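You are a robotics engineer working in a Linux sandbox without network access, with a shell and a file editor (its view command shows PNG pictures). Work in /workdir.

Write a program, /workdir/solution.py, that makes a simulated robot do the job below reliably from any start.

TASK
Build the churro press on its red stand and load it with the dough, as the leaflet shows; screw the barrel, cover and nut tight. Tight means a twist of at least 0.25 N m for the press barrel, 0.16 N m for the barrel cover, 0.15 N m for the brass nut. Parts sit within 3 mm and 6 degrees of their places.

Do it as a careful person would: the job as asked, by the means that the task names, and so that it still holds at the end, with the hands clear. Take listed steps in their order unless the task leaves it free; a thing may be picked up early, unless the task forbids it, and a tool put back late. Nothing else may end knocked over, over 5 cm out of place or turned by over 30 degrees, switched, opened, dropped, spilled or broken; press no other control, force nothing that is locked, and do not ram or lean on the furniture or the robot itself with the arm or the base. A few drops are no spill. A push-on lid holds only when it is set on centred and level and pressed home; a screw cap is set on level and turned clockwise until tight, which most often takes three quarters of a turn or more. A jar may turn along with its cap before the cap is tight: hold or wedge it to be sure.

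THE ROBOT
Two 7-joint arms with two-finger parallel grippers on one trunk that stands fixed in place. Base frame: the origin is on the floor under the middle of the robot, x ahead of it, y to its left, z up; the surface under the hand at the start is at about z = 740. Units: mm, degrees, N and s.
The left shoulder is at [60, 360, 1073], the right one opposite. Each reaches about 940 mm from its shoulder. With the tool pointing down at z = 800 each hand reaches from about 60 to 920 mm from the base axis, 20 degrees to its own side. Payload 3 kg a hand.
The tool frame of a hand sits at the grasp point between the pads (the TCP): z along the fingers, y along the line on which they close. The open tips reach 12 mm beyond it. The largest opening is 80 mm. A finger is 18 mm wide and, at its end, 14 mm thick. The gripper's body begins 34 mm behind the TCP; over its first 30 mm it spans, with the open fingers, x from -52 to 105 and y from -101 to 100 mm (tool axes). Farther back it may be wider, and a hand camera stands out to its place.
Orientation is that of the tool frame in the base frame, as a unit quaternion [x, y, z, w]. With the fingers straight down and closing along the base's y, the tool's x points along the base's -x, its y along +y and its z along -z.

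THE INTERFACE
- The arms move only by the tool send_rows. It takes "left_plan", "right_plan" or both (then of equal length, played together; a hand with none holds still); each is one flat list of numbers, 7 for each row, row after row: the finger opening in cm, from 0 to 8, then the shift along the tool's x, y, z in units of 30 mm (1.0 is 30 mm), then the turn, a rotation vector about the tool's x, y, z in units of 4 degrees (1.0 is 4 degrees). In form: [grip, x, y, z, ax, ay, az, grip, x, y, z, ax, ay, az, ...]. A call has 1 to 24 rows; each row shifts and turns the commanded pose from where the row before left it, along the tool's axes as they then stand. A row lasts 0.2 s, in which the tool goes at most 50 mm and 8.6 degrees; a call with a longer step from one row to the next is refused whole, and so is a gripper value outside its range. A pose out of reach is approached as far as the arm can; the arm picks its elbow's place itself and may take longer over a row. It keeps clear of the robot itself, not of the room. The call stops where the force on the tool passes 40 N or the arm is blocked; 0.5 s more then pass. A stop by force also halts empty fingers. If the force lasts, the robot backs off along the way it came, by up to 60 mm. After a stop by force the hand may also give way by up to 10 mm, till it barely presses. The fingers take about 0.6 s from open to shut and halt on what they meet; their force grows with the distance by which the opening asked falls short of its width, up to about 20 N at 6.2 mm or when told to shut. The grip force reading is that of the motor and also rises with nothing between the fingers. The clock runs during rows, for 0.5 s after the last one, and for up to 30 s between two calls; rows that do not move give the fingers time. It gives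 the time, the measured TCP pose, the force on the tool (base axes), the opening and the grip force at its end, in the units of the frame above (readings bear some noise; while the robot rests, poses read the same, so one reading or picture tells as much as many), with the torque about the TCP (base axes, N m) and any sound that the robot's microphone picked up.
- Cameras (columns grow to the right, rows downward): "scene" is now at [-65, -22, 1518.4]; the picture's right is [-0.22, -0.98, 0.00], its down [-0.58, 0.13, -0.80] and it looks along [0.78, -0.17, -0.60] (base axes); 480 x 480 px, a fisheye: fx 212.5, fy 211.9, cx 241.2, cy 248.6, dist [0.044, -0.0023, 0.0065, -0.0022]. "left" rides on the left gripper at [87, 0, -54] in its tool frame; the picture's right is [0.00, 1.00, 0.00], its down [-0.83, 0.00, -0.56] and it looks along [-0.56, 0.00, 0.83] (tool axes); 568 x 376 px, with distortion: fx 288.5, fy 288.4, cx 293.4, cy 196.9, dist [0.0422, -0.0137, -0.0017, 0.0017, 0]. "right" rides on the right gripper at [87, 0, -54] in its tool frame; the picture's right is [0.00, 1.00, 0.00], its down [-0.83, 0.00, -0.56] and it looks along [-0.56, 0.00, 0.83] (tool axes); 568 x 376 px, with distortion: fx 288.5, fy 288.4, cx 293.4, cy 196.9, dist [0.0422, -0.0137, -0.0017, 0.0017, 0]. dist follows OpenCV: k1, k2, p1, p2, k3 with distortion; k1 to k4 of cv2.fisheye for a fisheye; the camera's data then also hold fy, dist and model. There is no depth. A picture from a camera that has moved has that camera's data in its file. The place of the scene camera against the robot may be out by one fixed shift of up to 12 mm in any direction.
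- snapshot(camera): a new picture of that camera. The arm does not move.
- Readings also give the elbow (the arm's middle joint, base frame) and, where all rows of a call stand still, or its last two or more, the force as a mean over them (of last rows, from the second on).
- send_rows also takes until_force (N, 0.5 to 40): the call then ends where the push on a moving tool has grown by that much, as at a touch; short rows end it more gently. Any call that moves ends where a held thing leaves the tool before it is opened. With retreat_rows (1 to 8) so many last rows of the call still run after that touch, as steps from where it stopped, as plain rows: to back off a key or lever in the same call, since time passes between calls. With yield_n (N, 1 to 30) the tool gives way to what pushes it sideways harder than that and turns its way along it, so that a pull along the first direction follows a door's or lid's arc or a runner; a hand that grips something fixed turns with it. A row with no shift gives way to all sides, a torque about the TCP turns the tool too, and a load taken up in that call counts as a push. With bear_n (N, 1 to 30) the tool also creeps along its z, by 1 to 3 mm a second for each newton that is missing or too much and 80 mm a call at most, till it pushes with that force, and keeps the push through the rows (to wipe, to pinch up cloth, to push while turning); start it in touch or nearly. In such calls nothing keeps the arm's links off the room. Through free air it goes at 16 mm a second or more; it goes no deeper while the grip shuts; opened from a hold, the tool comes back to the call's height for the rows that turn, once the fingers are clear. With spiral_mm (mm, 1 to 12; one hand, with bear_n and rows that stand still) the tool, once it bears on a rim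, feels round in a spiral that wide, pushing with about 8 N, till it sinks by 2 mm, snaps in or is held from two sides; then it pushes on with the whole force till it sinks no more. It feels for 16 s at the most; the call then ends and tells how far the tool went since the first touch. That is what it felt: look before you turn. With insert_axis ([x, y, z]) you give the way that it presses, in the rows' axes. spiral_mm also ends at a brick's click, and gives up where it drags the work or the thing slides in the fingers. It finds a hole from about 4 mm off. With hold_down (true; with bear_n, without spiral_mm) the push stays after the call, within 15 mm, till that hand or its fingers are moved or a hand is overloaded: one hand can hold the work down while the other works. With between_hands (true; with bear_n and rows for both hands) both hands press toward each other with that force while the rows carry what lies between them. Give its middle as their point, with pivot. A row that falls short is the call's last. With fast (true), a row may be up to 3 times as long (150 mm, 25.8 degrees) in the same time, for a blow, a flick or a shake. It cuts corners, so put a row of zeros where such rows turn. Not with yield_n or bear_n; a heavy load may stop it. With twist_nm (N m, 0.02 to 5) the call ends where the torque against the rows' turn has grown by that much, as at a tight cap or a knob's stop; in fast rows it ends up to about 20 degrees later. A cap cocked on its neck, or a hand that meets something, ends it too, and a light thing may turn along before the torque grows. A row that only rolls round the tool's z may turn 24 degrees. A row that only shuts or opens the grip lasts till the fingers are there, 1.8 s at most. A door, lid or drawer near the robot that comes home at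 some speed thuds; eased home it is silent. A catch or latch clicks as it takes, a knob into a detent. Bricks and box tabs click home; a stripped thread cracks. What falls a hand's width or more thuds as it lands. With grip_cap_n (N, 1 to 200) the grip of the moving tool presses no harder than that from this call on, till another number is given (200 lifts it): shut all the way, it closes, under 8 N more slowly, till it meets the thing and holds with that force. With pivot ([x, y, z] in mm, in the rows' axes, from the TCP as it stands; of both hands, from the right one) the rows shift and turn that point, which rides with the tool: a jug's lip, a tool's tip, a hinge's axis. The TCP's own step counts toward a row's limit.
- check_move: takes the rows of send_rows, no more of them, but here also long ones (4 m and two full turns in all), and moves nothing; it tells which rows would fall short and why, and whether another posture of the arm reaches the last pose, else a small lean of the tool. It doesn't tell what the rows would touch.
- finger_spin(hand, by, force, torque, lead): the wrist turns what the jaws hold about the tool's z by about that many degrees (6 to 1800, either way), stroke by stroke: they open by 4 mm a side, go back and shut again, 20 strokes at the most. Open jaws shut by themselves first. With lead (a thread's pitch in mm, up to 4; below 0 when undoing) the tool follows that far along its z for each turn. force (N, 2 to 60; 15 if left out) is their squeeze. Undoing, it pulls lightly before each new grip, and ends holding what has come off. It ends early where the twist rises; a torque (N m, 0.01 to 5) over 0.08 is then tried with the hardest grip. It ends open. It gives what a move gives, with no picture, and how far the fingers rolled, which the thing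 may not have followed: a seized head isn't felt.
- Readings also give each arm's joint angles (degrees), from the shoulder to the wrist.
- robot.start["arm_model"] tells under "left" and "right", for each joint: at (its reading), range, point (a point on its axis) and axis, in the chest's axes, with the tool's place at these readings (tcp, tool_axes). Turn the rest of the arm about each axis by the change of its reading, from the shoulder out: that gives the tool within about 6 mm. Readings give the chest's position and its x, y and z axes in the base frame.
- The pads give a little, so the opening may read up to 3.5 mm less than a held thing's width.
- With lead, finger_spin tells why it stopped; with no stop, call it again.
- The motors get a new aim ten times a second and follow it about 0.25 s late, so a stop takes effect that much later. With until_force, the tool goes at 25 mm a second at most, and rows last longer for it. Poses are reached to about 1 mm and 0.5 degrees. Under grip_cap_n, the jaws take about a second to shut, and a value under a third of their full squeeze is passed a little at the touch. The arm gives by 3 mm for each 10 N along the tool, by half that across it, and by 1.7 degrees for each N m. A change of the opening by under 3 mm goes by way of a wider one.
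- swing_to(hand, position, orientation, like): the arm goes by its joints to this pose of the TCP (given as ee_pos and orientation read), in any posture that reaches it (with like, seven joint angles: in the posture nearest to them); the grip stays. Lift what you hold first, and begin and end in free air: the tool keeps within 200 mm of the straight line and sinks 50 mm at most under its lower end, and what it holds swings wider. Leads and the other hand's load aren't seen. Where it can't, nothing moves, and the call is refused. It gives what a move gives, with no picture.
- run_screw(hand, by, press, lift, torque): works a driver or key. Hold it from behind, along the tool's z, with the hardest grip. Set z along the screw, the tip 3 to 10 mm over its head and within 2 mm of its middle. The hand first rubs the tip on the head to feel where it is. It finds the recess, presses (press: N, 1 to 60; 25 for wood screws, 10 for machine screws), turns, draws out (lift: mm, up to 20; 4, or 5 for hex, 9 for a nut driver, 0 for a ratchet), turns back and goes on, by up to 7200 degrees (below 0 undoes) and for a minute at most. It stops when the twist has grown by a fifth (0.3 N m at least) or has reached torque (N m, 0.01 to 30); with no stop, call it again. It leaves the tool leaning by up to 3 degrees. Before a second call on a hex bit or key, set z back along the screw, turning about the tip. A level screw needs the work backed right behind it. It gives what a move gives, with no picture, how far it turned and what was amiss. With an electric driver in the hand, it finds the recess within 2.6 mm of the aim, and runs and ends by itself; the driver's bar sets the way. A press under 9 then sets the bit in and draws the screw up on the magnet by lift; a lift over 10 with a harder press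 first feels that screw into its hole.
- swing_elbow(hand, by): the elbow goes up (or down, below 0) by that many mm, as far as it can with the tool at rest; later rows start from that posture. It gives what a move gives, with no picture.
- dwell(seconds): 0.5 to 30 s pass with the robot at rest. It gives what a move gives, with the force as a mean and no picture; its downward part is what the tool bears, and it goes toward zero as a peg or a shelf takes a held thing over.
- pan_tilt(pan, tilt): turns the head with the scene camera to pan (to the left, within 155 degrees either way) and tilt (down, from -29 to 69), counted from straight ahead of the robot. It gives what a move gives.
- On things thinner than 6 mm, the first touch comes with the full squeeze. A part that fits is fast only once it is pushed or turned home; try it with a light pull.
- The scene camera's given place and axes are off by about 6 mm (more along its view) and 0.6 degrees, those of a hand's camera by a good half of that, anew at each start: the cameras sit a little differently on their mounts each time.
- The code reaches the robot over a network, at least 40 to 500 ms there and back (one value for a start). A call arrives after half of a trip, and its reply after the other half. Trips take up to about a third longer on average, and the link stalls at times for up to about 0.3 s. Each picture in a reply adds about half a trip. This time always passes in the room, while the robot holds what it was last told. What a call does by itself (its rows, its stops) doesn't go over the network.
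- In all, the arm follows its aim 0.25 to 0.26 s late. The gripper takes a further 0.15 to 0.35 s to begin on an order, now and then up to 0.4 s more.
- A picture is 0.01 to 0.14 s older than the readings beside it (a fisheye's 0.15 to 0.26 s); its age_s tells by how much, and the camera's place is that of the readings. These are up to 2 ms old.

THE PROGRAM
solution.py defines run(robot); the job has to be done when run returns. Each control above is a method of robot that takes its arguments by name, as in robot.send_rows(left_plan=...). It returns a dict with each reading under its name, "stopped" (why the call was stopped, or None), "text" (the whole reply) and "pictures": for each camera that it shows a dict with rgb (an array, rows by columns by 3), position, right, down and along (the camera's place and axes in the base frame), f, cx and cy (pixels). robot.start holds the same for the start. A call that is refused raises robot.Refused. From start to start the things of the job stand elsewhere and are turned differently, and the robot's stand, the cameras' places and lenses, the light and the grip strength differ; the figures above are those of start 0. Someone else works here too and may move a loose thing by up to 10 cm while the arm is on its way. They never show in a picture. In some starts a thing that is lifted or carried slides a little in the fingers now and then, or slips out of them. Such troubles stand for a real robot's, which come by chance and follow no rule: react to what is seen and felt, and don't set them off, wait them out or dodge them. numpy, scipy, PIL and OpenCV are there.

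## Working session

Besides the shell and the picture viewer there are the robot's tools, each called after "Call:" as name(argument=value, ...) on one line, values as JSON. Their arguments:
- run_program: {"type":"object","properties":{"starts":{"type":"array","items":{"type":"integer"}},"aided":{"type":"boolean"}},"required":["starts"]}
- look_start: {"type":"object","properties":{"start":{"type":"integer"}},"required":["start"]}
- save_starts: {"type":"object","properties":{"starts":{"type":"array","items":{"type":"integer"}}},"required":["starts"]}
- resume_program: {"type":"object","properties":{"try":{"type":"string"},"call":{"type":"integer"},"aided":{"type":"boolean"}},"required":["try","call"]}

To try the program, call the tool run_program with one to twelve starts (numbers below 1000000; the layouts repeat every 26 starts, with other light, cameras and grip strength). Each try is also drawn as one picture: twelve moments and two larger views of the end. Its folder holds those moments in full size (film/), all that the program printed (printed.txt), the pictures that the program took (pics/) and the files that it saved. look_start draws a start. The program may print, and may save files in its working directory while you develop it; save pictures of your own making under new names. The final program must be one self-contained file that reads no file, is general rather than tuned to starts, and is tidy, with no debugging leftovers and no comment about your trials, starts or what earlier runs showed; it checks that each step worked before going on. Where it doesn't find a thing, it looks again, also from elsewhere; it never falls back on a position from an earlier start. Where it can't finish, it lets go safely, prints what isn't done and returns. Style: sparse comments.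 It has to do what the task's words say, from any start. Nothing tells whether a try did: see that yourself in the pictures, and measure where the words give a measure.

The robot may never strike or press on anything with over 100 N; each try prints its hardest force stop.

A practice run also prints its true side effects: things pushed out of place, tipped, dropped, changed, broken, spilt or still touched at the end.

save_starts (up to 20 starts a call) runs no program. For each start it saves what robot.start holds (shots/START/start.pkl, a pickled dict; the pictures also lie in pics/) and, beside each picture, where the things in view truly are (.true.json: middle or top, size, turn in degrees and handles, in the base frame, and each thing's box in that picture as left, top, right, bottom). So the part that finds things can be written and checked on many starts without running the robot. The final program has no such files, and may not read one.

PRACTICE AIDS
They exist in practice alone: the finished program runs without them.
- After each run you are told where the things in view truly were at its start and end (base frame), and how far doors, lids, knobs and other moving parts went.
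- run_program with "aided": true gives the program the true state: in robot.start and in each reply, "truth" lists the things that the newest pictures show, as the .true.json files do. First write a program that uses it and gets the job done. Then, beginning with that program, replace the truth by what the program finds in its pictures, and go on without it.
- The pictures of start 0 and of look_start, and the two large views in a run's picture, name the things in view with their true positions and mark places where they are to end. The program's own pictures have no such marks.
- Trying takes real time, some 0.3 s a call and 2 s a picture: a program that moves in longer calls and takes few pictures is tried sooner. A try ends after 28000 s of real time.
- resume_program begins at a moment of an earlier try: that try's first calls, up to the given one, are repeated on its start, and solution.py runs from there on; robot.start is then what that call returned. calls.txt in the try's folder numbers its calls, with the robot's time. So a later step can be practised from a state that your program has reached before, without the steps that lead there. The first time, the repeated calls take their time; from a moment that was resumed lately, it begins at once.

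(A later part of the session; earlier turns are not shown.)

```bash
cd /workdir && cat src/c_vision.py
```

```text
# ---------------------------------------------------------------- seeing

def ramp(value, low, high):
    return np.clip((value - low) / (high - low), 0, 1)


def sample(image, pixels):
    pixels = pixels.astype(np.float32)
    return cv2.remap(image, pixels[..., 0], pixels[..., 1], cv2.INTER_LINEAR, borderMode=cv2.BORDER_REPLICATE)


def twist(pivot, motion):
    """The rigid motion by three shifts and three turns along the axes of the pivot frame."""
    return pivot.then(Frame(motion[:3], turn(motion[3:]))).then(pivot.inverse())


class Camera:
    """What has been learnt about a hand camera: the table's colour in it, and how it sits on its mount."""

    def __init__(self):
        self.table = None
        self.error = np.zeros(6)


class View:
    def __init__(self, camera, picture, tool, opening):
        self.camera, self.tool = camera, tool
        axes = np.array([picture[key] for key in ('right', 'down', 'along')], float).T
        self.nominal = Frame(np.array(picture['position'], float), Rotation.from_matrix(axes).as_matrix())
        self.focal, self.centre = vec(picture['f'], picture['fy']), vec(picture['cx'], picture['cy'])
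        self.dist = np.array(picture['dist'], float)
        self.hand = Body(Shape('hand', fingers(opening)), tool)
        self.rgb = cv2.GaussianBlur(np.float32(picture['rgb']), (0, 0), 0.7)
        self.limits = np.array(self.rgb.shape[1::-1]) - 1
        if camera.table is None:
            camera.table = np.median(self.tones()[40:260, 150:420], (0, 1))

    def tones(self):
        red, green, blue = np.log(self.rgb + 6).transpose(2, 0, 1)
        return np.dstack([red - green, green - blue, (red + green) / 2])

    @cached_property
    def tints(self):
        """For each colour, how much every pixel looks like it, judged against the table."""
        red, warm, light = (self.tones() - self.camera.table).transpose(2, 0, 1)
        yellow = warm - 1.3 * red
        wood = light[(np.abs(red) < 0.06) & (np.abs(yellow) < 0.06)]
        light = light - (np.median(wood) if len(wood) > 10000 else 0)
        return {RED: ramp(-yellow, 0.25, 0.75) * ramp(red - warm, 0.25, 0.5),
                ORANGE: ramp(red, 0.08, 0.4) * ramp(warm, -0.15, -0.03) * ramp(light, -1.2, -0.8),
                BRASS: ramp(yellow, 0.15, 0.5),
                GREY: ramp(-red, 0.03, 0.13) * ramp(-warm, 0.05, 0.2),
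                BROWN: np.maximum(ramp(-yellow, 0.03, 0.17), ramp(-light, 1.0, 1.4))
                * ramp(-red, -0.62, -0.45) * ramp(-light, 0.1, 0.35),
                CREAM: ramp(cv2.GaussianBlur(yellow, (0, 0), 0.8), 0.03, 0.1) * ramp(-yellow, -0.35, -0.25)}

    @cached_property
    def clear(self):
        """1 where the fingers are not in the way."""
        mask = np.ones(self.rgb.shape[:2], np.float32)
        for solid in self.hand.shape.solids:
            corners = np.vstack([solid.middle + solid.corners + end * solid.half * UP for end in (1, -1)])
            cv2.fillConvexPoly(mask, cv2.convexHull(np.int32(self.project(self.tool.points(corners)))), 0)
        return cv2.erode(mask, np.ones((9, 9)))

    @property
    def eye(self):
        return self.nominal.then(Frame(self.camera.error[:3], turn(self.camera.error[3:])))

    def project(self, points):
        local = self.eye.local(points)
        x, y = np.moveaxis(local[..., :2] / np.maximum(local[..., 2:], 1), -1, 0)
        k1, k2, p1, p2, k3 = self.dist
        r2 = np.minimum(x * x + y * y, 2.0)
        gain = 1 + r2 * (k1 + r2 * (k2 + r2 * k3)) + 2 * (p1 * y + p2 * x).clip(-0.02, 0.02)
        return np.stack([x * gain + p2 * r2, y * gain + p1 * r2], -1) * self.focal + self.centre

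    def shows(self, pixels, margin=3):
        return ((pixels > margin) & (pixels < self.limits - margin)).all(-1)

    def contour(self, bodies, others):
        """The visible edge points of the bodies, their normals in the picture, and the colours
        on both sides. Where only one side is on the bodies, the normal points off them."""
        eye = self.eye.pos
        points, along, corners = stacked(body.edges(eye) for body in bodies)
        across = np.cross(points - eye, along)
        keep = self.shows(self.project(points)) & (norm(across) > 0.3 * norm(points - eye))
        points, along, corners, across = points[keep], along[keep], corners[keep], unit(across[keep])
        rays = points - eye
        aside = across * np.maximum(0.5, norm(rays) / 500)[:, None]
        casts = cast([*bodies, *others, self.hand], eye, np.vstack([rays - aside, rays + aside]))
        depth, owner, colour = (values.reshape(2, -1) for values in casts)
        own = (owner >= 0) & (owner < len(bodies))
        gap = (1 - depth) * norm(rays)
        keep = (gap.min(0) < 1) & (own | (gap < 0)).all(0) & (own & (np.abs(gap) < 12)).any(0)
        keep &= (colour != HAND).all(0)
        flip = np.where(own[0] == own[1], colour[0] > colour[1], own[1])
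        across[flip], colour[:, flip] = -across[flip], colour[::-1, flip]
        proud = (corners * across).sum(1)
        points = points - across * (np.sign(proud) * np.maximum(np.abs(proud) - norm(corners) / 2 ** 0.5, 0))[:, None]
        points, along, across, colour = points[keep], along[keep], across[keep], colour[:, keep]
        pixels = self.project(points)
        normals = (self.project(points + 0.1 * along) - pixels) @ [[0, 1], [-1, 0]]
        normals *= np.sign((normals * (self.project(points + 0.1 * across) - pixels)).sum(1))[:, None]
        return Contour(points, pixels, unit(normals), *colour)

    def colour_steps(self, contour, reach):
        """For edges between two colours, how strongly the colour falls off at offsets along the normal."""
        offsets = np.arange(-reach - 2, reach + 2.1, 0.5)
        steps = np.zeros((len(contour.points), len(offsets) - 8))
        for colour, tint in self.tints.items():
            rows = (contour.inner == colour) & (contour.outer != colour)
            if rows.any():
                profile = sample(tint, contour.pixels[rows, None] + contour.normals[rows, None] * offsets[:, None])
                steps[rows] = (profile[:, :-8] - profile[:, 8:] + profile[:, 2:-6] - profile[:, 6:-2]) / 2
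        return offsets[4:-4], steps

    def light_steps(self, contour, reach):
        offsets = np.arange(-reach - 1, reach + 1.1, 0.5)
        profile = sample(self.rgb, contour.pixels[:, None] + contour.normals[:, None] * offsets[:, None])
        change = norm(profile[:, :-4] - profile[:, 4:]) / (norm(profile.mean(1))[:, None] + 30)
        return offsets[2:-2], change * 4

    def edge_offsets(self, contour, reach, fine):
        """How far each edge lies from where it should be, in pixels, and how far that can be trusted."""
        offsets, steps = (self.light_steps if fine else self.colour_steps)(contour, reach + 0.5)
        before, middle, after = steps[:, :-2], steps[:, 1:-1], steps[:, 2:]
        peaks = np.where((middle >= before) & (middle > after), middle, 0)
        best = np.arange(len(steps)), (peaks * (1 - 0.6 * np.abs(offsets[1:-1]) / reach)).argmax(1)
        bend = np.minimum(before[best] + after[best] - 2 * middle[best], -1e-6)
        return offsets[1:-1][best[1]] + (before[best] - after[best]) / bend / 4, ramp(peaks[best], 0.15, 0.6)

    def slopes(self, contour, pivot):
        """How each edge moves along its normal as the points are shifted and turned in the pivot frame."""
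        moved = self.project(contour.points + 0.1 * pivot.rot.T[:, None])
        shift = ((moved - contour.pixels) * contour.normals).sum(-1).T / 0.1
        return np.hstack([shift, np.radians(np.cross(pivot.local(contour.points), shift))])

    def evidence(self, body, others):
        """The sums and counts of outline points that show an edge, and of skin points with the right colour."""
        contour = self.contour([body], others)
        outline = (contour.inner < SHINY) & (contour.inner != contour.outer)
        edges = self.colour_steps(contour, 1.5)[1].max(1)[outline] if outline.any() else []
        points = body.frame.points(body.shape.skin)
        pixels, rays = self.project(points), points - self.eye.pos
        depth, owner, colour = cast([body, *others, self.hand], self.eye.pos, rays)
        seen = self.shows(pixels) & (owner == 0) & ((1 - depth) * norm(rays) < 0.5)
        skin = [sample(tint, pixels[None, seen & (colour == key)])[0] for key, tint in self.tints.items()
                if (seen & (colour == key)).any()]
        skin = np.concatenate(skin) if skin else []
        return vec(np.sum(ramp(np.array(edges), 0.1, 0.5)), len(edges), np.sum(ramp(np.array(skin), 0.1, 0.6)), len(skin))


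Contour = namedtuple('Contour', 'points pixels normals inner outer')
ROUGH = (14, 9, 6, 4)
FINE = (3, 2.5, 2, 2)
CLOSE = (5, 3, 2, 2)
ON_TABLE = vec(50, 50, 0.01, 0.01, 0.01, 50)


def measure(view, bodies, others, reach, fine):
    contour = view.contour(bodies, others)
    if not len(contour.points):
        return contour, np.zeros(0), np.zeros(0)
    return contour, *view.edge_offsets(contour, reach, fine)


def robust_step(slopes, offsets, trust, scale, drift, leeway):
    """A least-squares step that discounts stray edges and is held back by the leeway."""
    step = np.zeros(len(drift))
    for widen in (3, 2, 1.4, 1):
        weights = trust / (1 + ((offsets - slopes @ step) / (scale * widen)) ** 2) ** 2 / 4
        step = np.linalg.solve(slopes.T * weights @ slopes + np.diag(leeway ** -2.0),
                               slopes.T @ (weights * offsets) - drift / leeway ** 2)
    return step


def fit(bodies, views, others, leeway, rough=ROUGH, fine=FINE, pivot=None):
    """The rigid motion that lays the bodies' edges on those in the pictures."""
    pivot = pivot or Frame(bodies[0].middle, np.eye(3))
    drift, motion = np.zeros(6), Frame(np.zeros(3), np.eye(3))
    for reach, sharp in [(r, False) for r in rough] + [(r, True) for r in fine]:
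        here = Frame(motion.points(pivot.pos), pivot.rot)
        rows = []
        for view in views:
            contour, offsets, trust = measure(view, [b.moved(motion) for b in bodies], others, reach, sharp)
            rows.append((view.slopes(contour, here), offsets, trust))
        step = robust_step(*stacked(rows), reach / 2.5, drift, leeway)
        drift, motion = drift + step, twist(here, step).then(motion)
    return motion


def likeness(body, views, others):
    """How well the pictures bear the body out, from 0 to 1."""
    edges, outline, matches, skin = sum(view.evidence(body, others) for view in views)
    return edges / (outline + 8) * np.sqrt(matches / (skin + 3))


def crispness(body, views, others):
    """The share of the body's edges on which the pictures have an edge, whatever its colours."""
    trust = np.concatenate([measure(view, [body], others, 1.5, True)[2] for view in views])
    return trust.sum() / (len(trust) + 8)


def coverage(body, views, others):
    """The share of the body's visible skin that has the right colour."""
    matches, skin = sum(view.evidence(body, others) for view in views)[2:]
    return matches / (skin + 8)


def agreement(body, views, others):
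    return likeness(body, views, others) + crispness(body, views, others)


def credence(body, views, others):
    """Stricter than agreement: both the colours and the edges have to suit."""
    return np.sqrt(likeness(body, views, others) * crispness(body, views, others))


def calibrate(bodies, views):
    """Finds how the cameras sit on their mounts from bodies that they saw from several sides."""
    cameras = list({id(view.camera): view.camera for view in views}.values())
    leeway = vec(*[[3, 3, 4, 0.5, 0.5, 0.5]] * len(cameras), *[ON_TABLE] * len(bodies))
    for reach, sharp in [(6, False), (4, False), (3, True), (2, True), (2, True)]:
        rows = []
        for number, body in enumerate(bodies):
            for view in views:
                contour, offsets, trust = measure(view, [body], [b for b in bodies if b is not body], reach, sharp)
                slopes = np.zeros((len(offsets), len(cameras) + len(bodies), 6))
                slopes[:, cameras.index(view.camera)] = -view.slopes(contour, view.eye)
                slopes[:, len(cameras) + number] = view.slopes(contour, Frame(body.middle, np.eye(3)))
                rows.append((slopes.reshape(len(offsets), len(leeway)), offsets, trust))
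        drift = vec(*[camera.error for camera in cameras], np.zeros(6 * len(bodies)))
        steps = robust_step(*stacked(rows), reach / 2.5, drift, leeway).reshape(-1, 6)
        for camera, step in zip(cameras, steps):
            camera.error = camera.error + step
        bodies = [b.moved(twist(Frame(b.middle, np.eye(3)), step)) for b, step in zip(bodies, steps[len(cameras):])]
    return bodies


# ---------------------------------------------------------------- finding things

CELL = 3.0
WORKTOP = np.array([[270.0, -690], [970, 690]])
LOOSE = vec(50, 50, 8, 12, 12, 50)
SNUG = vec(1.5, 1.5, 0.01, 0.01, 0.01, 20)
HELD_FAST = vec(1.5, 0.5, 1.5, 0.01, 0.01, 0.01)
BETWEEN_PADS = vec(3, 0.3, 5, 0.5, 8, 8)


def resting(shape, rot, spot, floor=TABLE):
    """The shape turned by rot, with its middle over the spot and its lowest point on the floor."""
    middle = rot @ UP * shape.height / 2
    return Body(shape, Frame(vec(spot[:2] - middle[:2], floor - (shape.cloud @ rot[2]).min()), rot))


def attitudes(shape):
    """The ways in which a thing may come to rest."""
    return [np.eye(3)] + {DOUGH: [about_y(90)], BARREL: [about_y(90)], PLUNGER: [about_y(99)]}.get(shape, [])


def overhead(views, colour, height, area):
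    """The share of the pictures that show the colour at each cell of a level plane."""
    axes = [np.arange(low, high, CELL) for low, high in area.T]
    points = np.stack(np.meshgrid(*axes, [height], indexing='ij'), -1)[:, :, 0]
    total = weight = 0
    for view in views:
        pixels = view.project(points)
        clear = view.shows(pixels) * sample(view.clear, pixels)
        total, weight = total + clear * sample(view.tints[colour], pixels), weight + clear
    return points, np.float32(total / (weight + 0.3))


def stencil(body):
    """The coloured top of a body over the origin as a filter, and the height of that top."""
    half = int(body.shape.size / CELL) + 6
    cells = np.moveaxis(np.mgrid[-half:half + 1, -half:half + 1, :1], 0, -1).reshape(-1, 3) * CELL
    eye = UP * 1e5
    depth, _, colour = cast([body], eye, cells + UP * TABLE - eye)
    inside = (colour == body.shape.colour).reshape(2 * half + 1, -1)
    around = ndimage.binary_dilation(inside, iterations=5) & (colour == NOTHING).reshape(inside.shape)
    height = np.median(eye[2] + depth[inside.ravel()] * (TABLE - eye[2]))
    return np.float32(inside / inside.sum() - 0.7 * around / around.sum()), height


def proposals(shape, rot, views, area, count, yaws=None, floor=TABLE):
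    """The places where the colours in the pictures best suit the shape lying as rot says."""
    if yaws is None:
        yaws = range(0, 180 if shape.period else 360, 12) if shape.period or abs(rot[2, 2]) < 0.9 else [0]
    kernel, height = stencil(resting(shape, rot, np.zeros(2)))
    points, plan = overhead(views, shape.colour, height + floor - TABLE, area)
    centre = (len(kernel) // 2,) * 2
    scores = np.array([cv2.filter2D(plan, -1, cv2.warpAffine(kernel, cv2.getRotationMatrix2D(centre, yaw, 1), kernel.shape),
                                    borderType=cv2.BORDER_CONSTANT) for yaw in yaws])
    best = scores.max(0)
    peaks = np.argwhere((best == ndimage.maximum_filter(best, 9)) & (best > 0.06))
    peaks = sorted(map(tuple, peaks), key=lambda cell: -best[cell])[:count]
    return [(best[cell], resting(shape, about_z(yaws[scores.argmax(0)[cell]]) @ rot, points[cell], floor)) for cell in peaks]


def neighbours(body, others, gap=0.0):
    return [other for other in others if other.shape is not body.shape
            and norm(other.middle - body.middle) < other.shape.size + body.shape.size + gap]


def overlaps(body, others, depth, share=0.12):
    """Whether the body and one of the others reach into each other that deep or that widely."""
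    gaps = [a.distance(b.cloud) for other in neighbours(body, others) for a, b in ((body, other), (other, body))]
    return any(gap.min() < -depth or (gap < -1.5).mean() > share for gap in gaps)


def rise_under(body, others, slack):
    """The thickness of the board or the stand's plate if the body's middle is over it, give or take the slack."""
    plates = [(other.shape.solids[0], other.frame.local(body.middle)) for other in others
              if other.shape in (BOARD, STAND) and body.shape.size < other.shape.size]
    return max((2 * plate.half[2] for plate, spot in plates if plate.distance(vec(spot[:2], plate.middle[2])) < slack), default=0)


def supported(body, others):
    return resting(body.shape, body.frame.rot, body.middle, TABLE + rise_under(body, others, 6))


def refined(body, views, others, leeway=ON_TABLE, **options):
    return body.moved(fit([body], views, others, leeway, **options))


def freely_refined(body, views, others):
    for rough in (9, 6, 4), (6, 4):
        body = refined(body, views, others, LOOSE, rough=rough)
    return body


def tempered(motion, body, share):
    """The body's motion, cut down to that share where it is small enough to be an error of sight."""
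    shift = motion.points(body.middle) - body.middle
    if norm(shift) > 2.5 or abs(motion.yaw) > 3:
        return motion
    return twist(Frame(body.middle, np.eye(3)), share * vec(shift, rotvec(motion.rot)))


def settled(body, views, others):
    """The body refitted: flat on its support, unless it leans on a neighbour."""
    flat = refined(supported(body, others), views, others)
    if not overlaps(flat, others, 1.5):
        return flat
    free = freely_refined(flat, views, others)
    plausible = free.cloud[:, 2].min() > TABLE - 3 and not overlaps(free, others, 4)
    return free if plausible and agreement(free, views, others) > agreement(flat, views, others) + 0.05 else flat


def candidates(shape, rots, views, others, area):
    """Places worth a closer look, the likeliest first, each with the views that show it."""
    found = []
    for rot in rots:
        for score, body in proposals(shape, rot, views, area, 15):
            seen = [view for view in views if view.shows(view.project(body.middle), -20)]
            sight = sum((unit(view.eye.pos - body.middle) for view in seen), 1e-3 * UP)
            levels = [body.shifted(sight / sight[2] * rise) for rise in {0, rise_under(body, others, 25)}]
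            found += [(score, level, seen) for level in levels if seen and not overlaps(level, others, 10, 0.2)]
    return [entry[1:] for entry in sorted(found, key=lambda entry: -entry[0])]


def search(shape, rots, views, others, area, tries):
    """How well the pictures bear out the best body of that shape, and that body."""
    best = 0.0, None
    for start, seen in candidates(shape, rots, views, others, area)[:tries * len(rots)]:
        for yaw in (0, 45, 90, 135) if shape is DOUGH and start.frame.lean > 45 else (0,):
            body = start.moved(twist(Frame(start.middle, np.eye(3)), vec(0, 0, 0, 0, 0, yaw)))
            body = supported(refined(body, seen, others, rough=(12, 8, 5), fine=(3, 2)), others)
            match = credence(body, seen, others)
            if match > 0.3 and len(seen) > 1 and shape in STEPS and overlaps(body, others, 1.5):
                body = settled(body, seen, others)
                match = credence(body, seen, others)
            best = max(best, (match * (not overlaps(body, others, 8)), body), key=lambda entry: entry[0])
            if best[0] > 0.72:
                return best
            if match < 0.12:
                break
    return best


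def rough_calibration(views):
    """A first calibration, from the standing things that stand out even while the views disagree."""
    bodies = []
    for shape in STAND, BARREL, COLLAR, COVER, HANDLE, RING, NOZZLE:
        match, body = search(shape, [np.eye(3)], views, bodies, WORKTOP, 2)
        bodies += [body] if match > 0.25 else []
    if bodies:
        calibrate(bodies, views)


def presence(body, views, others):
    """Over 1 if the pictures show a part on the press. Grey ones go by their edges, the dough by its top."""
    if body.shape in (COLLAR, PLUNGER):
        return crispness(body, views, others) / 0.42
    if body.shape is DOUGH:
        return coverage(body, views, others) / 0.16
    return likeness(body, views, others) / 0.3


def find_leaflet(views):
    area = np.array([[700.0, -600], [1100, 600]])
    feet = proposals(LEAFLET_FOOT, np.eye(3), views, area, 1, range(-20, 21, 2))
    return [Body(LEAFLET, Frame(foot.frame.pos, foot.frame.rot @ about_y(27))) for _, foot in feet]


class Scene:
    """Where everything is believed to be. The stand and the parts mounted on it move as one."""
    BY_SIZE = [STAND, BOARD, BARREL, COLLAR, COVER, HANDLE, PLUNGER, RING, DOUGH, NOZZLE, NUT]

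    def __init__(self):
        self.bodies = {}
        self.mounted = []

    def others(self, *shapes):
        return [body for shape, body in self.bodies.items() if shape not in shapes]

    @property
    def missing(self):
        return [shape for shape in self.BY_SIZE if shape not in self.bodies]

    @property
    def lost(self):
        return [shape for shape in self.missing if shape is not BOARD]

    @property
    def loose(self):
        return [part for part in STEPS if part in self.bodies and part not in self.mounted]

    @property
    def top(self):
        return max(self.bodies[shape].frame.pos[2] + shape.height for shape in [STAND, *self.mounted])

    def on_axis(self, height):
        return vec(self.bodies[COLLAR if self.mounted else STAND].frame.pos[:2], TABLE + height)

    def seated(self, part):
        return Body(part, Frame(self.on_axis(part.seat - part.sink), self.bodies[STAND].frame.rot))

    def move(self, shapes, motion):
        for shape in shapes:
            self.bodies[shape] = self.bodies[shape].moved(motion)

    def forget(self, part):
        self.mounted = [other for other in self.mounted if other is not part]
        self.bodies.pop(part, None)

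    def find(self, shape, views, area=WORKTOP, least=0.55):
        carried = self.mounted if shape is STAND else []
        match, body = search(shape, attitudes(shape), views, self.others(shape, *carried), area, 6)
        if match < least:
            return False
        if carried:
            self.move(carried, body.frame.then(self.bodies[STAND].frame.inverse()))
        self.bodies[shape] = body
        return True

    def find_all(self, views):
        if STAND not in self.bodies:
            rough_calibration(views)
        if LEAFLET not in self.bodies:
            self.bodies.update({LEAFLET: body for body in find_leaflet(views)})
        for shape in self.missing:
            self.find(shape, views, least=0.4 if shape is BOARD else 0.52)

    def calibrate(self, views):
        shapes = [shape for shape in self.bodies if shape is not LEAFLET]
        self.bodies.update(zip(shapes, calibrate([self.bodies[shape] for shape in shapes], views)))
        for part in self.loose:
            self.bodies[part] = settled(self.bodies[part], views, self.others(part))

    def find_nearby(self, shape, view):
        area = self.bodies[shape].middle[:2] + [[-170 - shape.size], [170 + shape.size]]
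        return self.find(shape, [view], np.clip(area, *WORKTOP))

    def track(self, part, view):
        """Refits a loose part from close by, and tells whether it was found."""
        body, others = self.bodies[part], self.others(part)
        motions = [fit([body], [view], others, ON_TABLE, *reaches) for reaches in (((), CLOSE), ((20, 12, 7, 4), FINE))]
        scores = [agreement(body.moved(motion), [view], others) for motion in motions]
        if max(scores) > 0.8:
            self.move([part], tempered(motions[np.argmax(scores)], body, 0.5))
            return True
        return self.find_nearby(part, view)

    def shifted_load(self, body, view):
        """A held part as the picture shows it, if it has slid or turned between the pads."""
        others = self.others(body.shape)

        def score(trial):
            return agreement(trial, [view], others)

        usual = [refined(body.shifted(UP * rise), [view], others, HELD_FAST, rough=(), fine=(4, 2), pivot=view.tool)
                 for rise in (-1.5, 0, 1.5)]
        usual = max(score(trial) for trial in [body, *usual] if norm(trial.middle - body.middle) < 3.5)
        trials = [body.shifted(-UP * slid).moved(twist(view.tool, vec(0, 0, 0, 0, swung, 0)))
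                  for slid in range(0, 25, 4) for swung in (0, -10, 10, -20, 20)]
        best = max((refined(trial, [view], others, BETWEEN_PADS, rough=(9, 6, 4), fine=(3, 2), pivot=view.tool)
                    for trial in [body, *sorted(trials, key=score)[-4:]]), key=score)
        change, gain = best.frame.then(body.frame.inverse()), score(best) - usual
        slid = norm(best.middle - body.middle) > 5 or change.lean > 10
        turned = body.shape is COLLAR and abs(change.yaw) > 2.2
        return best if slid and gain > 0.3 or turned and gain > 0.08 else None

    def track_press(self, view):
        """Follows the press if it has shifted, and tells whether the picture agrees with where it is."""
        press = [STAND, *self.mounted]
        stand = self.bodies[STAND]
        if view.evidence(stand, self.others(STAND))[1] < 25:
            return True
        motion = fit([self.bodies[shape] for shape in press[:2]], [view], self.others(*press[:2]), ON_TABLE)
        if likeness(stand.moved(motion), [view], self.others(STAND)) < 0.3:
            return self.find_nearby(STAND, view)
        self.move(press, tempered(motion, stand, 0.3))
        return True

    def notice_changes(self, view, *ignored):
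        """Looks for the loose parts that should show in the picture and do not."""
        for part in self.loose:
            _, _, matches, skin = view.evidence(self.bodies[part], self.others(part))
            if part not in ignored and skin > 25 and matches < 0.2 * skin:
                self.find_nearby(part, view)

    def handle_on_press(self, views):
        """The mounted handle, turned as the pictures show it."""
        others, spot = self.others(HANDLE), self.on_axis(HANDLE.seat)
        trials = [Body(HANDLE, Frame(spot, about_z(yaw))) for yaw in range(0, 180, 6)]
        return refined(max(trials, key=lambda body: coverage(body, views, others)), views, others, SNUG)

    def enter_mounted(self, body):
        part, place = body.shape, self.seated(body.shape)
        if part.thread:
            place = place.shifted(UP * np.clip(body.middle[2] - place.middle[2], 0, part.sink))
        if part is HANDLE:
            place = Body(part, Frame(place.frame.pos, about_z(body.frame.yaw)))
        if part is COLLAR:
            place = place.shifted(vec((body.middle - place.middle)[:2] * 2 / 3, 0))
        self.bodies[part] = place
        if part not in self.mounted:
            self.mounted.append(part)

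    def confirm(self, part, views):
        """Enters the part as mounted if the pictures show it in its place, and tells whether they do."""
        place, others = self.seated(part), self.others(part)
        if part is HANDLE:
            body = self.handle_on_press(views)
        elif part in (COLLAR, DOUGH, PLUNGER):
            body = refined(place, views, others, ON_TABLE if part is COLLAR else SNUG / 2, rough=(), fine=CLOSE)
        else:
            body = refined(place, views, others, rough=(12, 8, 5))
        if part is NOZZLE:
            body = refined(body, views, others, vec(5, 5, 1.5, 8, 8, 0.01), rough=(6, 4))
        if presence(body, views, others) < 1 or norm(body.middle - place.middle) > 3.5 or body.frame.lean > 3.5:
            return False
        self.enter_mounted(body.shifted((self.bodies.get(part, body).middle - body.middle) / 2))
        return True

    def find_on_press(self, part, views):
        """Enters the part if the pictures show it on the press: as mounted if it is in its place, else as loose."""
        self.forget(part)
        if part is PLUNGER and self.confirm(part, views):
            return
        place, others = self.seated(part), self.others()
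        area = place.middle[:2] + [[-40 - part.size], [40 + part.size]]
        trials = [place, place.shifted(UP * min(part.sink, 6))] + [
            body for rot, floor in product(attitudes(part), np.linspace(TABLE + part.seat, self.top, 3))
            for _, body in proposals(part, rot, views, area, 1, floor=floor)]
        trials = [freely_refined(refined(body, views, others), views, others) for body in trials]
        scores = [agreement(body, views, others) * (not overlaps(body, others, 8, 1)) for body in trials]
        if max(scores) < 0.85:
            self.confirm(part, views)
            return
        body = self.bodies[part] = trials[np.argmax(scores)]
        off, slack = body.middle - place.middle, 3 * (part in (DOUGH, PLUNGER))
        if norm(off[:2]) < 2.5 + slack and off[2] < 2 + slack + 6 * bool(part.thread) and body.frame.lean < 3.5 + 2 * slack:
            self.enter_mounted(body)
```

```bash
cd /workdir && cat src/e_plan.py
```

```text
# ---------------------------------------------------------------- planning

Move = namedtuple('Move', 'cost arm pose hover opening end_yaw body', defaults=[None, None])
PALM_POINTS = Shape('palm', PALM).rims[0]
RAKE = 80.0


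def reach_below(tilt):
    """How far the lowest corner of a finger lies under the grasp point."""
    return 12 * np.cos(np.radians(tilt)) + 9.5 * abs(np.sin(np.radians(tilt)))


def gripped(body, pose):
    """The body in the tool's frame once the pads have centred it."""
    body = body.moved(pose.frame.inverse())
    axis = body.frame.rot[:, 2]
    if abs(axis[1]) < 0.7:
        body = body.moved(Frame(np.zeros(3), turn(np.degrees(np.cross(axis, unit(axis * [1, 0, 1]))))))
    return body.shifted(body.middle * [0, -1, 0])


def usual_load(part, tilt):
    pose = Pose(UP * (part.tips + reach_below(tilt)), 0.0, tilt)
    return gripped(Body(part, Frame(np.zeros(3), np.eye(3))), pose)


def levelling(load):
    """The tilt of the tool at which the load stands upright or, failing that, lies flat; and whether it stands."""
    x, y, z = load.frame.rot[:, 2]
    tilt = float(np.degrees(np.arctan2(x, -z)))
    if abs(y) > 0.7:
        return 0.0, False
    return (tilt, True) if abs(tilt) < 62 else (wrap(tilt + 90, 180), False)


def setting(load, spot, yaw):
    """The tool pose in which the load rests on the spot."""
    pose = Pose(np.zeros(3), float(yaw), levelling(load)[0])
    body = load.moved(pose.frame)
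    return pose._replace(pos=spot - vec(body.middle[:2], body.cloud[:, 2].min()))


def windings(arm, spot, yaw, step):
    """The yaws that many degrees apart which the wrist might reach over the spot, clockwise."""
    first = yaw + step * np.floor((arm.kin.heading(spot) + 205 - yaw) / step)
    return np.arange(first, arm.kin.heading(spot) - 205, -step)


def cheapest(moves):
    return min((move for move in moves if move and np.isfinite(move.cost)), key=lambda move: move.cost, default=None)


class Space:
    """The points that an arm has to keep clear of."""

    def __init__(self, arm, clouds):
        self.kin = arm.kin
        self.points = np.vstack(clouds)
        self.around = cache(lambda cell: self.points[(np.abs(self.points - 60 * np.array(cell)) < 250).all(1)])
        self.tall = cKDTree(self.points[self.points[:, 2] > TABLE + 60], balanced_tree=False)

    def crowding(self, pose, opening, margin=0.0, load=None):
        """A cost that grows as the hand nears things, infinite within the margin."""
        frame = pose.frame
        if frame.pos[2] + (PALM_POINTS @ frame.rot[2]).min() < TABLE + 4 + margin:
            return np.inf
        local = frame.local(self.around(tuple(np.round(frame.points(UP * -70) / 60))))
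        if load:
            near = local[norm(local - load.middle) < load.shape.size + margin]
            if load.moved(frame).cloud[:, 2].min() < TABLE + margin or load.distance(near).min(initial=99) < margin:
                return np.inf
        x, y, z = local.T
        local = local[(x > -75) & (x < 135) & (np.abs(y) < 125) & (z < 35)]
        if not len(local):
            return 0.0
        gaps = np.array([solid.distance(local).min() - allowance
                         for solids, allowance in ((fingers(opening), 0.3), (PALM, 4)) for solid in solids])
        return np.inf if gaps.min() < margin else 0.3 * (np.maximum(0, 1 - gaps / 12) ** 2).sum()

    def postures(self, poses):
        """The joint angles for the poses and what they cost, infinite where the arm cannot take them."""
        joints, reached = self.kin.solve(poses)
        gaps = self.tall.query(self.kin.limbs(joints), distance_upper_bound=120)[0].min(1) - LINK_RADIUS
        costs = self.kin.strain(joints, [pose.tilt for pose in poses]) + ramp(-gaps, -45, -8)
        return joints, np.where(reached & (gaps > 8), costs, np.inf)

    def efforts(self, poses, hovers):
        return self.postures(poses + hovers)[1].reshape(2, -1).max(0)

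    def descent(self, pose, hover, opening):
        return max(self.crowding(pose.towards(hover, t), opening) for t in (0, 0.3, 0.65, 1))

    def passable(self, start, goal, opening, margin, load, grace):
        """Whether the arm can go straight to the goal; the first few postures, as many as `grace`, may be awkward."""
        count = 2 + int(max(norm(goal.pos - start.pos) / 22, np.hypot(goal.yaw - start.yaw, goal.tilt - start.tilt) / 10))
        poses = [start.towards(goal, t) for t in np.linspace(0, 1, count)]
        if margin and any(self.crowding(pose, opening, margin, load) == np.inf for pose in poses):
            return False
        joints, costs = self.postures(poses)
        return np.isfinite(costs[min(grace, count - 1):]).all() and np.abs(np.diff(joints, axis=0)).max() < 45


class Planner:
    def __init__(self, scene, arms):
        self.scene, self.arms = scene, arms
        self.chance = np.random.default_rng(0)
        self.whims = {}
        self.variety = 0.0

    def partner(self, arm):
        return self.arms[arm is self.arms[0]]

    def space(self, arm, bodies, extra=()):
        other = self.partner(arm)
        return Space(arm, [body.cloud for body in bodies]
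                     + [BACK_SHELF.cloud, other.cloud if other.busy else other.rest_cloud, *extra])

    def vary(self, amount):
        """Makes later choices differ from the ones that failed."""
        self.variety, self.whims = amount, {}

    def preference(self, arm, pose):
        key = arm.name, round(pose.yaw / 30), round(pose.tilt / 10)
        whim = self.whims.setdefault(key, self.chance.random())
        return self.variety * whim + abs(pose.yaw - arm.aim.yaw) / 2000 - 0.15 * pose.near(arm.aim.at(pose.pos[2]), 12, 5)

    def waypoints(self, arm, goal):
        """The start, the goal, poses over each of them, and easy ones to pass through."""
        start, shoulder = arm.aim, arm.kin.shoulder
        ups, downs = ([pose.raised(rise) for rise in (25, 60, 110, 170, 240, 320) if pose.pos[2] + rise < 1170]
                      for pose in (start, goal))
        vias = [Pose(vec(shoulder[:2] + reach * unit(pose.pos[:2] - shoulder[:2]), height), pose.yaw)
                for pose in (start.towards(goal, 0.5), start, goal) for reach in (450, 600) for height in (950, 1090, 1170)]
        vias += [Pose(pose.pos + UP * rise, pose.yaw) for pose in (start, goal) if abs(pose.tilt) > 5 for rise in (60, 130)]
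        return [start, goal, *ups, *downs, *vias], range(2, 2 + len(ups)), range(2 + len(ups), 2 + len(ups) + len(downs))

    def route(self, arm, goal):
        """The shortest chain of waypoints that rises, crosses over and comes down to the goal."""
        space = self.space(arm, self.scene.others(arm.load and arm.load.shape))
        nodes, ups, downs = self.waypoints(arm, goal)
        upright = [(0, up) for up in ups] + [(down, 1) for down in downs]
        places = np.array([node.pos for node in nodes])
        usable = np.isfinite(space.postures(nodes)[1]) | (np.arange(len(nodes)) == 0)

        @cache
        def passable(a, b, margin, grace):
            return space.passable(nodes[a], nodes[b], max(arm.jaws, arm.opening), margin, arm.load, grace)

        for margin, grace in (20, 1), (8, 1), (8, 4):
            lengths = np.where(usable, norm(places[:, None] - places) + 100, np.inf)
            lengths[tuple(np.array(upright, int).reshape(-1, 2).T)] -= 99
            while (before := dijkstra(lengths, indices=0, return_predecessors=True)[1])[1] >= 0:
                path = [1]
                while path[0]:
                    path.insert(0, before[path[0]])
                blocked = next((leg for leg in zip(path, path[1:])
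                                if not passable(*leg, 0 if leg in upright else margin, 1 if leg[0] else grace)), None)
                if not blocked:
                    return [nodes[i] for i in path[1:]]
                lengths[blocked] = np.inf
        raise Trouble(f'the {arm.name} hand finds no clear way')

    def grips(self, arm, body):
        """The ways to take hold of a body, each with a cost and the body as the hand would treat it."""
        part = body.shape
        if body.frame.lean < 45:
            axis, steep = body.frame.rot[:, 2], body.frame.lean > 8
            first = bearing(axis) if steep and part is not HANDLE else body.frame.yaw * bool(part.period)
            yaws = windings(arm, body.middle, first, 180 if part is HANDLE else 15)
            for tilt, shift, yaw in product((0, 12, -12, 24, -24, 50), (0, 32, -32) if part is HANDLE else (0,), yaws):
                spot = body.frame.points(vec(shift, 0, part.tips)) + UP * reach_below(tilt)
                askew = abs(axis @ about_z(yaw)[:, int(steep)])  # the pads can squeeze out a slight lean only
                yield abs(tilt) / 25 + abs(shift) / 30 + 12 * askew, Pose(spot, yaw, tilt), body
        else:
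            flipped = Body(part, body.frame.then(Frame(UP * part.height, about_y(180))))
            ways = [(body, 0, depth) for depth in (0.2, 0.45)]
            if part is DOUGH:
                ways += [(flipped, 0, 0.2), (flipped, 0, 0.45), (body, 90, 0.5)]
            for (lying, across, depth), tilt in product(ways, (0, 12, 24, 40, 50, -12, -24)):
                for yaw in windings(arm, body.middle, bearing(lying.frame.rot[:, 2]) + across, 180):
                    spot = lying.frame.points(UP * part.height * (1 - depth))
                    spot[2] = max(spot[2], TABLE + 1.5 + reach_below(tilt))
                    yield depth, Pose(spot, yaw, tilt), lying

    def grasp(self, part, destination=None, obstacles=None):
        """The best way to pick the part up so that it can go on to the destination, or None."""
        body = self.scene.bodies[part]
        obstacles = self.scene.others(part) if obstacles is None else obstacles
        if any(overlaps(body.shifted(UP * rise), [other], 1.5, 1) for rise in (8, 20)
               for other in obstacles if other.shape in self.scene.loose and other.middle[2] > body.middle[2]):
            return None
        options, onward, best = [], {}, None
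        top = body.cloud[:, 2].max()
        for arm in self.arms:
            space = self.space(arm, obstacles)
            costs, poses, bodies = zip(*self.grips(arm, body))
            hovers = [pose.at(max(top + 12 + reach_below(pose.tilt), pose.pos[2] + 35)) for pose in poses]
            costs = space.efforts(list(poses), hovers) + costs + [self.preference(arm, pose) for pose in poses]
            options += [(Move(cost, arm, pose, hover, None, body=held), space)
                        for cost, pose, hover, held in zip(costs, poses, hovers, bodies) if np.isfinite(cost)]
        for move, space in sorted(options, key=lambda option: option[0].cost):
            known = [m.cost for key, m in onward.items() if m and key[0] == move.arm.name]
            ahead = min(known, default=0) if body.frame.lean < 45 else 0
            if best and move.cost + ahead + 0.02 > best.cost:
                continue
            load = gripped(move.body, move.pose)
            if min(solid.distance(load.cloud).min() for solid in PALM) < 1:
                continue
            move = cheapest(move._replace(opening=opening, cost=move.cost + extra + space.descent(move.pose, move.hover, opening))
                            for opening, extra in ((min(80, span(load) + 24), 0), (span(load) + 11, 0.4)))
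            if move and destination:
                kept = load.frame.rot if part is COLLAR else load.frame.rot[:, 2]
                key = move.arm.name, *np.round(vec(load.frame.pos, 10 * kept.ravel()))
                if key not in onward:
                    onward[key] = destination(move.arm, load)
                move = onward[key] and move._replace(cost=move.cost + onward[key].cost)
            best = cheapest([best, move])
        return best

    def lowerings(self, arm, load, spot, yaws, height, space, spare=13):
        """For each yaw, the move that brings the load down on the spot from that height and lets it go."""
        poses = [setting(load, spot, yaw) for yaw in yaws]
        hovers = [pose.raised(height - spot[2]) for pose in poses]
        opening = min(80, span(load) + spare)
        return [Move(cost + (space.descent(pose, hover, opening) if np.isfinite(cost) else 0), arm, pose, hover, opening)
                for cost, pose, hover in zip(space.efforts(poses, hovers), poses, hovers)]

    def preferred(self, moves):
        return cheapest(move._replace(cost=move.cost + self.preference(move.arm, move.pose)) for move in moves)

    def sweep(self, arm, load, spot, height, space, least):
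        """The longest clockwise turn of the load on the spot, as a move to its start with the yaw of its end."""
        moves = self.lowerings(arm, load, spot, windings(arm, spot, 0, 10), height, space)
        costs = np.array([move.cost for move in moves])
        runs = ndimage.find_objects(ndimage.label(costs < costs.min() + 0.6)[0])
        run = max((moves[cells] for cells, in runs), key=len, default=[])
        if 10 * (len(run) - 1) < least:
            return None
        return run[0]._replace(cost=costs.min() + 8 / len(run), end_yaw=run[-1].pose.yaw)

    def seat(self, arm, load):
        """The best way to bring the load to its seat on the press, or None."""
        part, scene = load.shape, self.scene
        spot, height = scene.on_axis(part.seat), scene.top + 20
        space = self.space(arm, scene.others(part))
        tilt, stands = levelling(load)
        if not stands or abs(tilt) > 30 and part not in (COVER, DOUGH) or part is HANDLE and abs(load.middle[0]) > 20:
            return None
        if part.thread or part is HANDLE:
            return self.sweep(arm, load, spot, height, space, 100 if part is HANDLE else 30)
        yaws = windings(arm, spot, 0, 20)
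        if part is COLLAR:
            yaw = scene.bodies[STAND].frame.yaw - load.moved(setting(load, spot, 0).frame).frame.yaw
            yaws = windings(arm, spot, yaw, 180)
        return self.preferred(self.lowerings(arm, load, spot, yaws, height, space))

    def free_spots(self, part):
        """Roomy places on the table that both arms reach."""
        spots = np.array([(x, y, TABLE) for x in range(370, 730, 20) for y in range(-300, 301, 20)], float)
        room = np.full(len(spots), 75.0)
        for body in self.scene.others(part):
            tall = body.shape is STAND or body.cloud[:, 2].max() > TABLE + 40
            room = np.minimum(room, body.distance(spots + 5 * UP) - part.radius - 60 * tall)
        reaches = np.array([norm(spots[:, :2] - arm.kin.shoulder[:2]) for arm in self.arms])
        worth = room - np.maximum(0, reaches.max(0) - 680) / 2 - np.maximum(0, 450 - reaches.min(0)) / 2
        worth -= norm(spots - self.scene.on_axis(0)) / 50
        worth += 10 * self.variety * self.whims.setdefault('spots', self.chance.random(len(spots)))
        chosen = []
        for spot in spots[np.argsort(-worth)[:60]]:
            if all(norm(spot - other) > 70 for other in chosen):
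                chosen.append(spot)
        return chosen[:3]

    def spot(self, arm, load):
        """The best way to stand the load on a free place of the table, or None."""
        space = self.space(arm, self.scene.others(load.shape))
        for rank, spot in enumerate(self.free_spots(load.shape)):
            move = self.preferred(self.lowerings(arm, load, spot, windings(arm, spot, 0, 30), TABLE + 35, space, 22))
            if move:
                return move._replace(cost=move.cost + rank + 4 * (not levelling(load)[1]))
        return None

    def screwing(self, part, arms=None, extra=(), least=30):
        """The best way to grip a mounted part and turn it on, or None."""
        spot = self.scene.seated(part).frame.pos
        moves = []
        for arm in arms or [arm for arm in self.arms if not arm.busy]:
            space = self.space(arm, self.scene.others(part), extra)
            for tilt in (50, 58) if part is COVER else (0, 15, -15):
                move = self.sweep(arm, usual_load(part, tilt), spot, self.scene.top + 15 - part.tips, space, least)
                moves.append(move and move._replace(cost=move.cost + abs(tilt) / 30))
        return cheapest(moves)

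    def steadying(self, yaws):
        """The best way for one hand to hold an end of the handle, lying at one of the yaws,
        that leaves the other hand room to turn the nut."""
        centre = self.scene.on_axis(HANDLE.seat + HANDLE.height / 2)
        options = []
        for arm in self.arms:
            space = self.space(arm, self.scene.others(HANDLE))
            poses = [Pose(centre + np.sign(tilt) * about_z(wound) @ [50, 0, 0], wound, tilt) for yaw in yaws
                     for wound in windings(arm, centre, yaw, 180) for tilt in (60.0, 75.0, 90.0, -60.0, -75.0, -90.0)]
            hovers = [pose.raised(50) for pose in poses]
            joints = arm.kin.solve(poses)[0]
            costs = space.efforts(poses, hovers) + [self.preference(arm, pose) for pose in poses]
            costs -= [0.3 * (abs(wrap(pose.yaw - self.scene.bodies[STAND].frame.yaw, 180)) < 1) for pose in poses]
            options += [(Move(cost + space.descent(pose, hover, 48), arm, pose, hover, 48.0), posture)
                        for cost, pose, hover, posture in zip(costs, poses, hovers, joints) if np.isfinite(cost)]
        moves = []
        for move, posture in sorted(options, key=lambda option: option[0].cost):
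            if len(moves) >= 24 and any(moves):
                break
            turning = self.screwing(NUT, [self.partner(move.arm)], [move.arm.kin.cloud(posture, move.pose.frame, 24)])
            moves.append(turning and move._replace(cost=move.cost + turning.cost))
        return cheapest(moves)

    def raking(self, part):
        """The best way to set the fingertips down behind a part and draw it nearer, or None."""
        body, others = self.scene.bodies[part], self.scene.others(part)
        moves = []
        for arm, heading in product(self.arms, (0, 25, -25, 50, -50)):
            away, across = about_z(heading).T[:2]
            ends = [body.shifted(-away * RAKE * share) for share in (0.5, 1)]
            if any(overlaps(end, others, 1) for end in ends):
                continue
            space = self.space(arm, others)
            opening = min(60, 0.3 * np.ptp(body.cloud @ across))
            depth = ((body.cloud - body.middle) @ away).max() + 16
            poses = [Pose(vec((body.middle + away * depth)[:2], TABLE + 2 + reach_below(tilt)), yaw, tilt)
                     for yaw in windings(arm, body.middle, heading, 180) for tilt in range(-40, 41, 8)]
            hovers = [pose.at(body.cloud[:, 2].max() + 30) for pose in poses]
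            for cost, pose, hover in zip(space.efforts(poses, hovers), poses, hovers):
                if np.isfinite(cost):
                    cost += max(space.descent(pose, end, opening) for end in (hover, pose.shifted(-away * RAKE)))
                    moves.append(Move(cost + abs(heading) / 25, arm, pose, hover, opening, body=ends[1]))
        return self.preferred(moves)

    def blocker(self, part):
        """A loose neighbour that has to go before the part can be picked up, or None."""
        scene, body = self.scene, self.scene.bodies[part]
        near = sorted(neighbours(body, [scene.bodies[other] for other in scene.loose], 110),
                      key=lambda other: other.distance(body.cloud).min())
        movable = [other.shape for other in near if self.grasp(other.shape, self.spot)]
        freeing = [shape for shape in movable if self.grasp(part, self.spot, scene.others(part, shape))]
        return (freeing + movable + [None])[0]

    def shut_in(self, part):
        """Whether the growing press will keep the hands from the part by the time that it is needed."""
        fixed = self.scene.others(*STEPS) + [self.scene.seated(earlier) for earlier in STEPS[:STEPS.index(part)]]
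        return not self.grasp(part, None, fixed)
```

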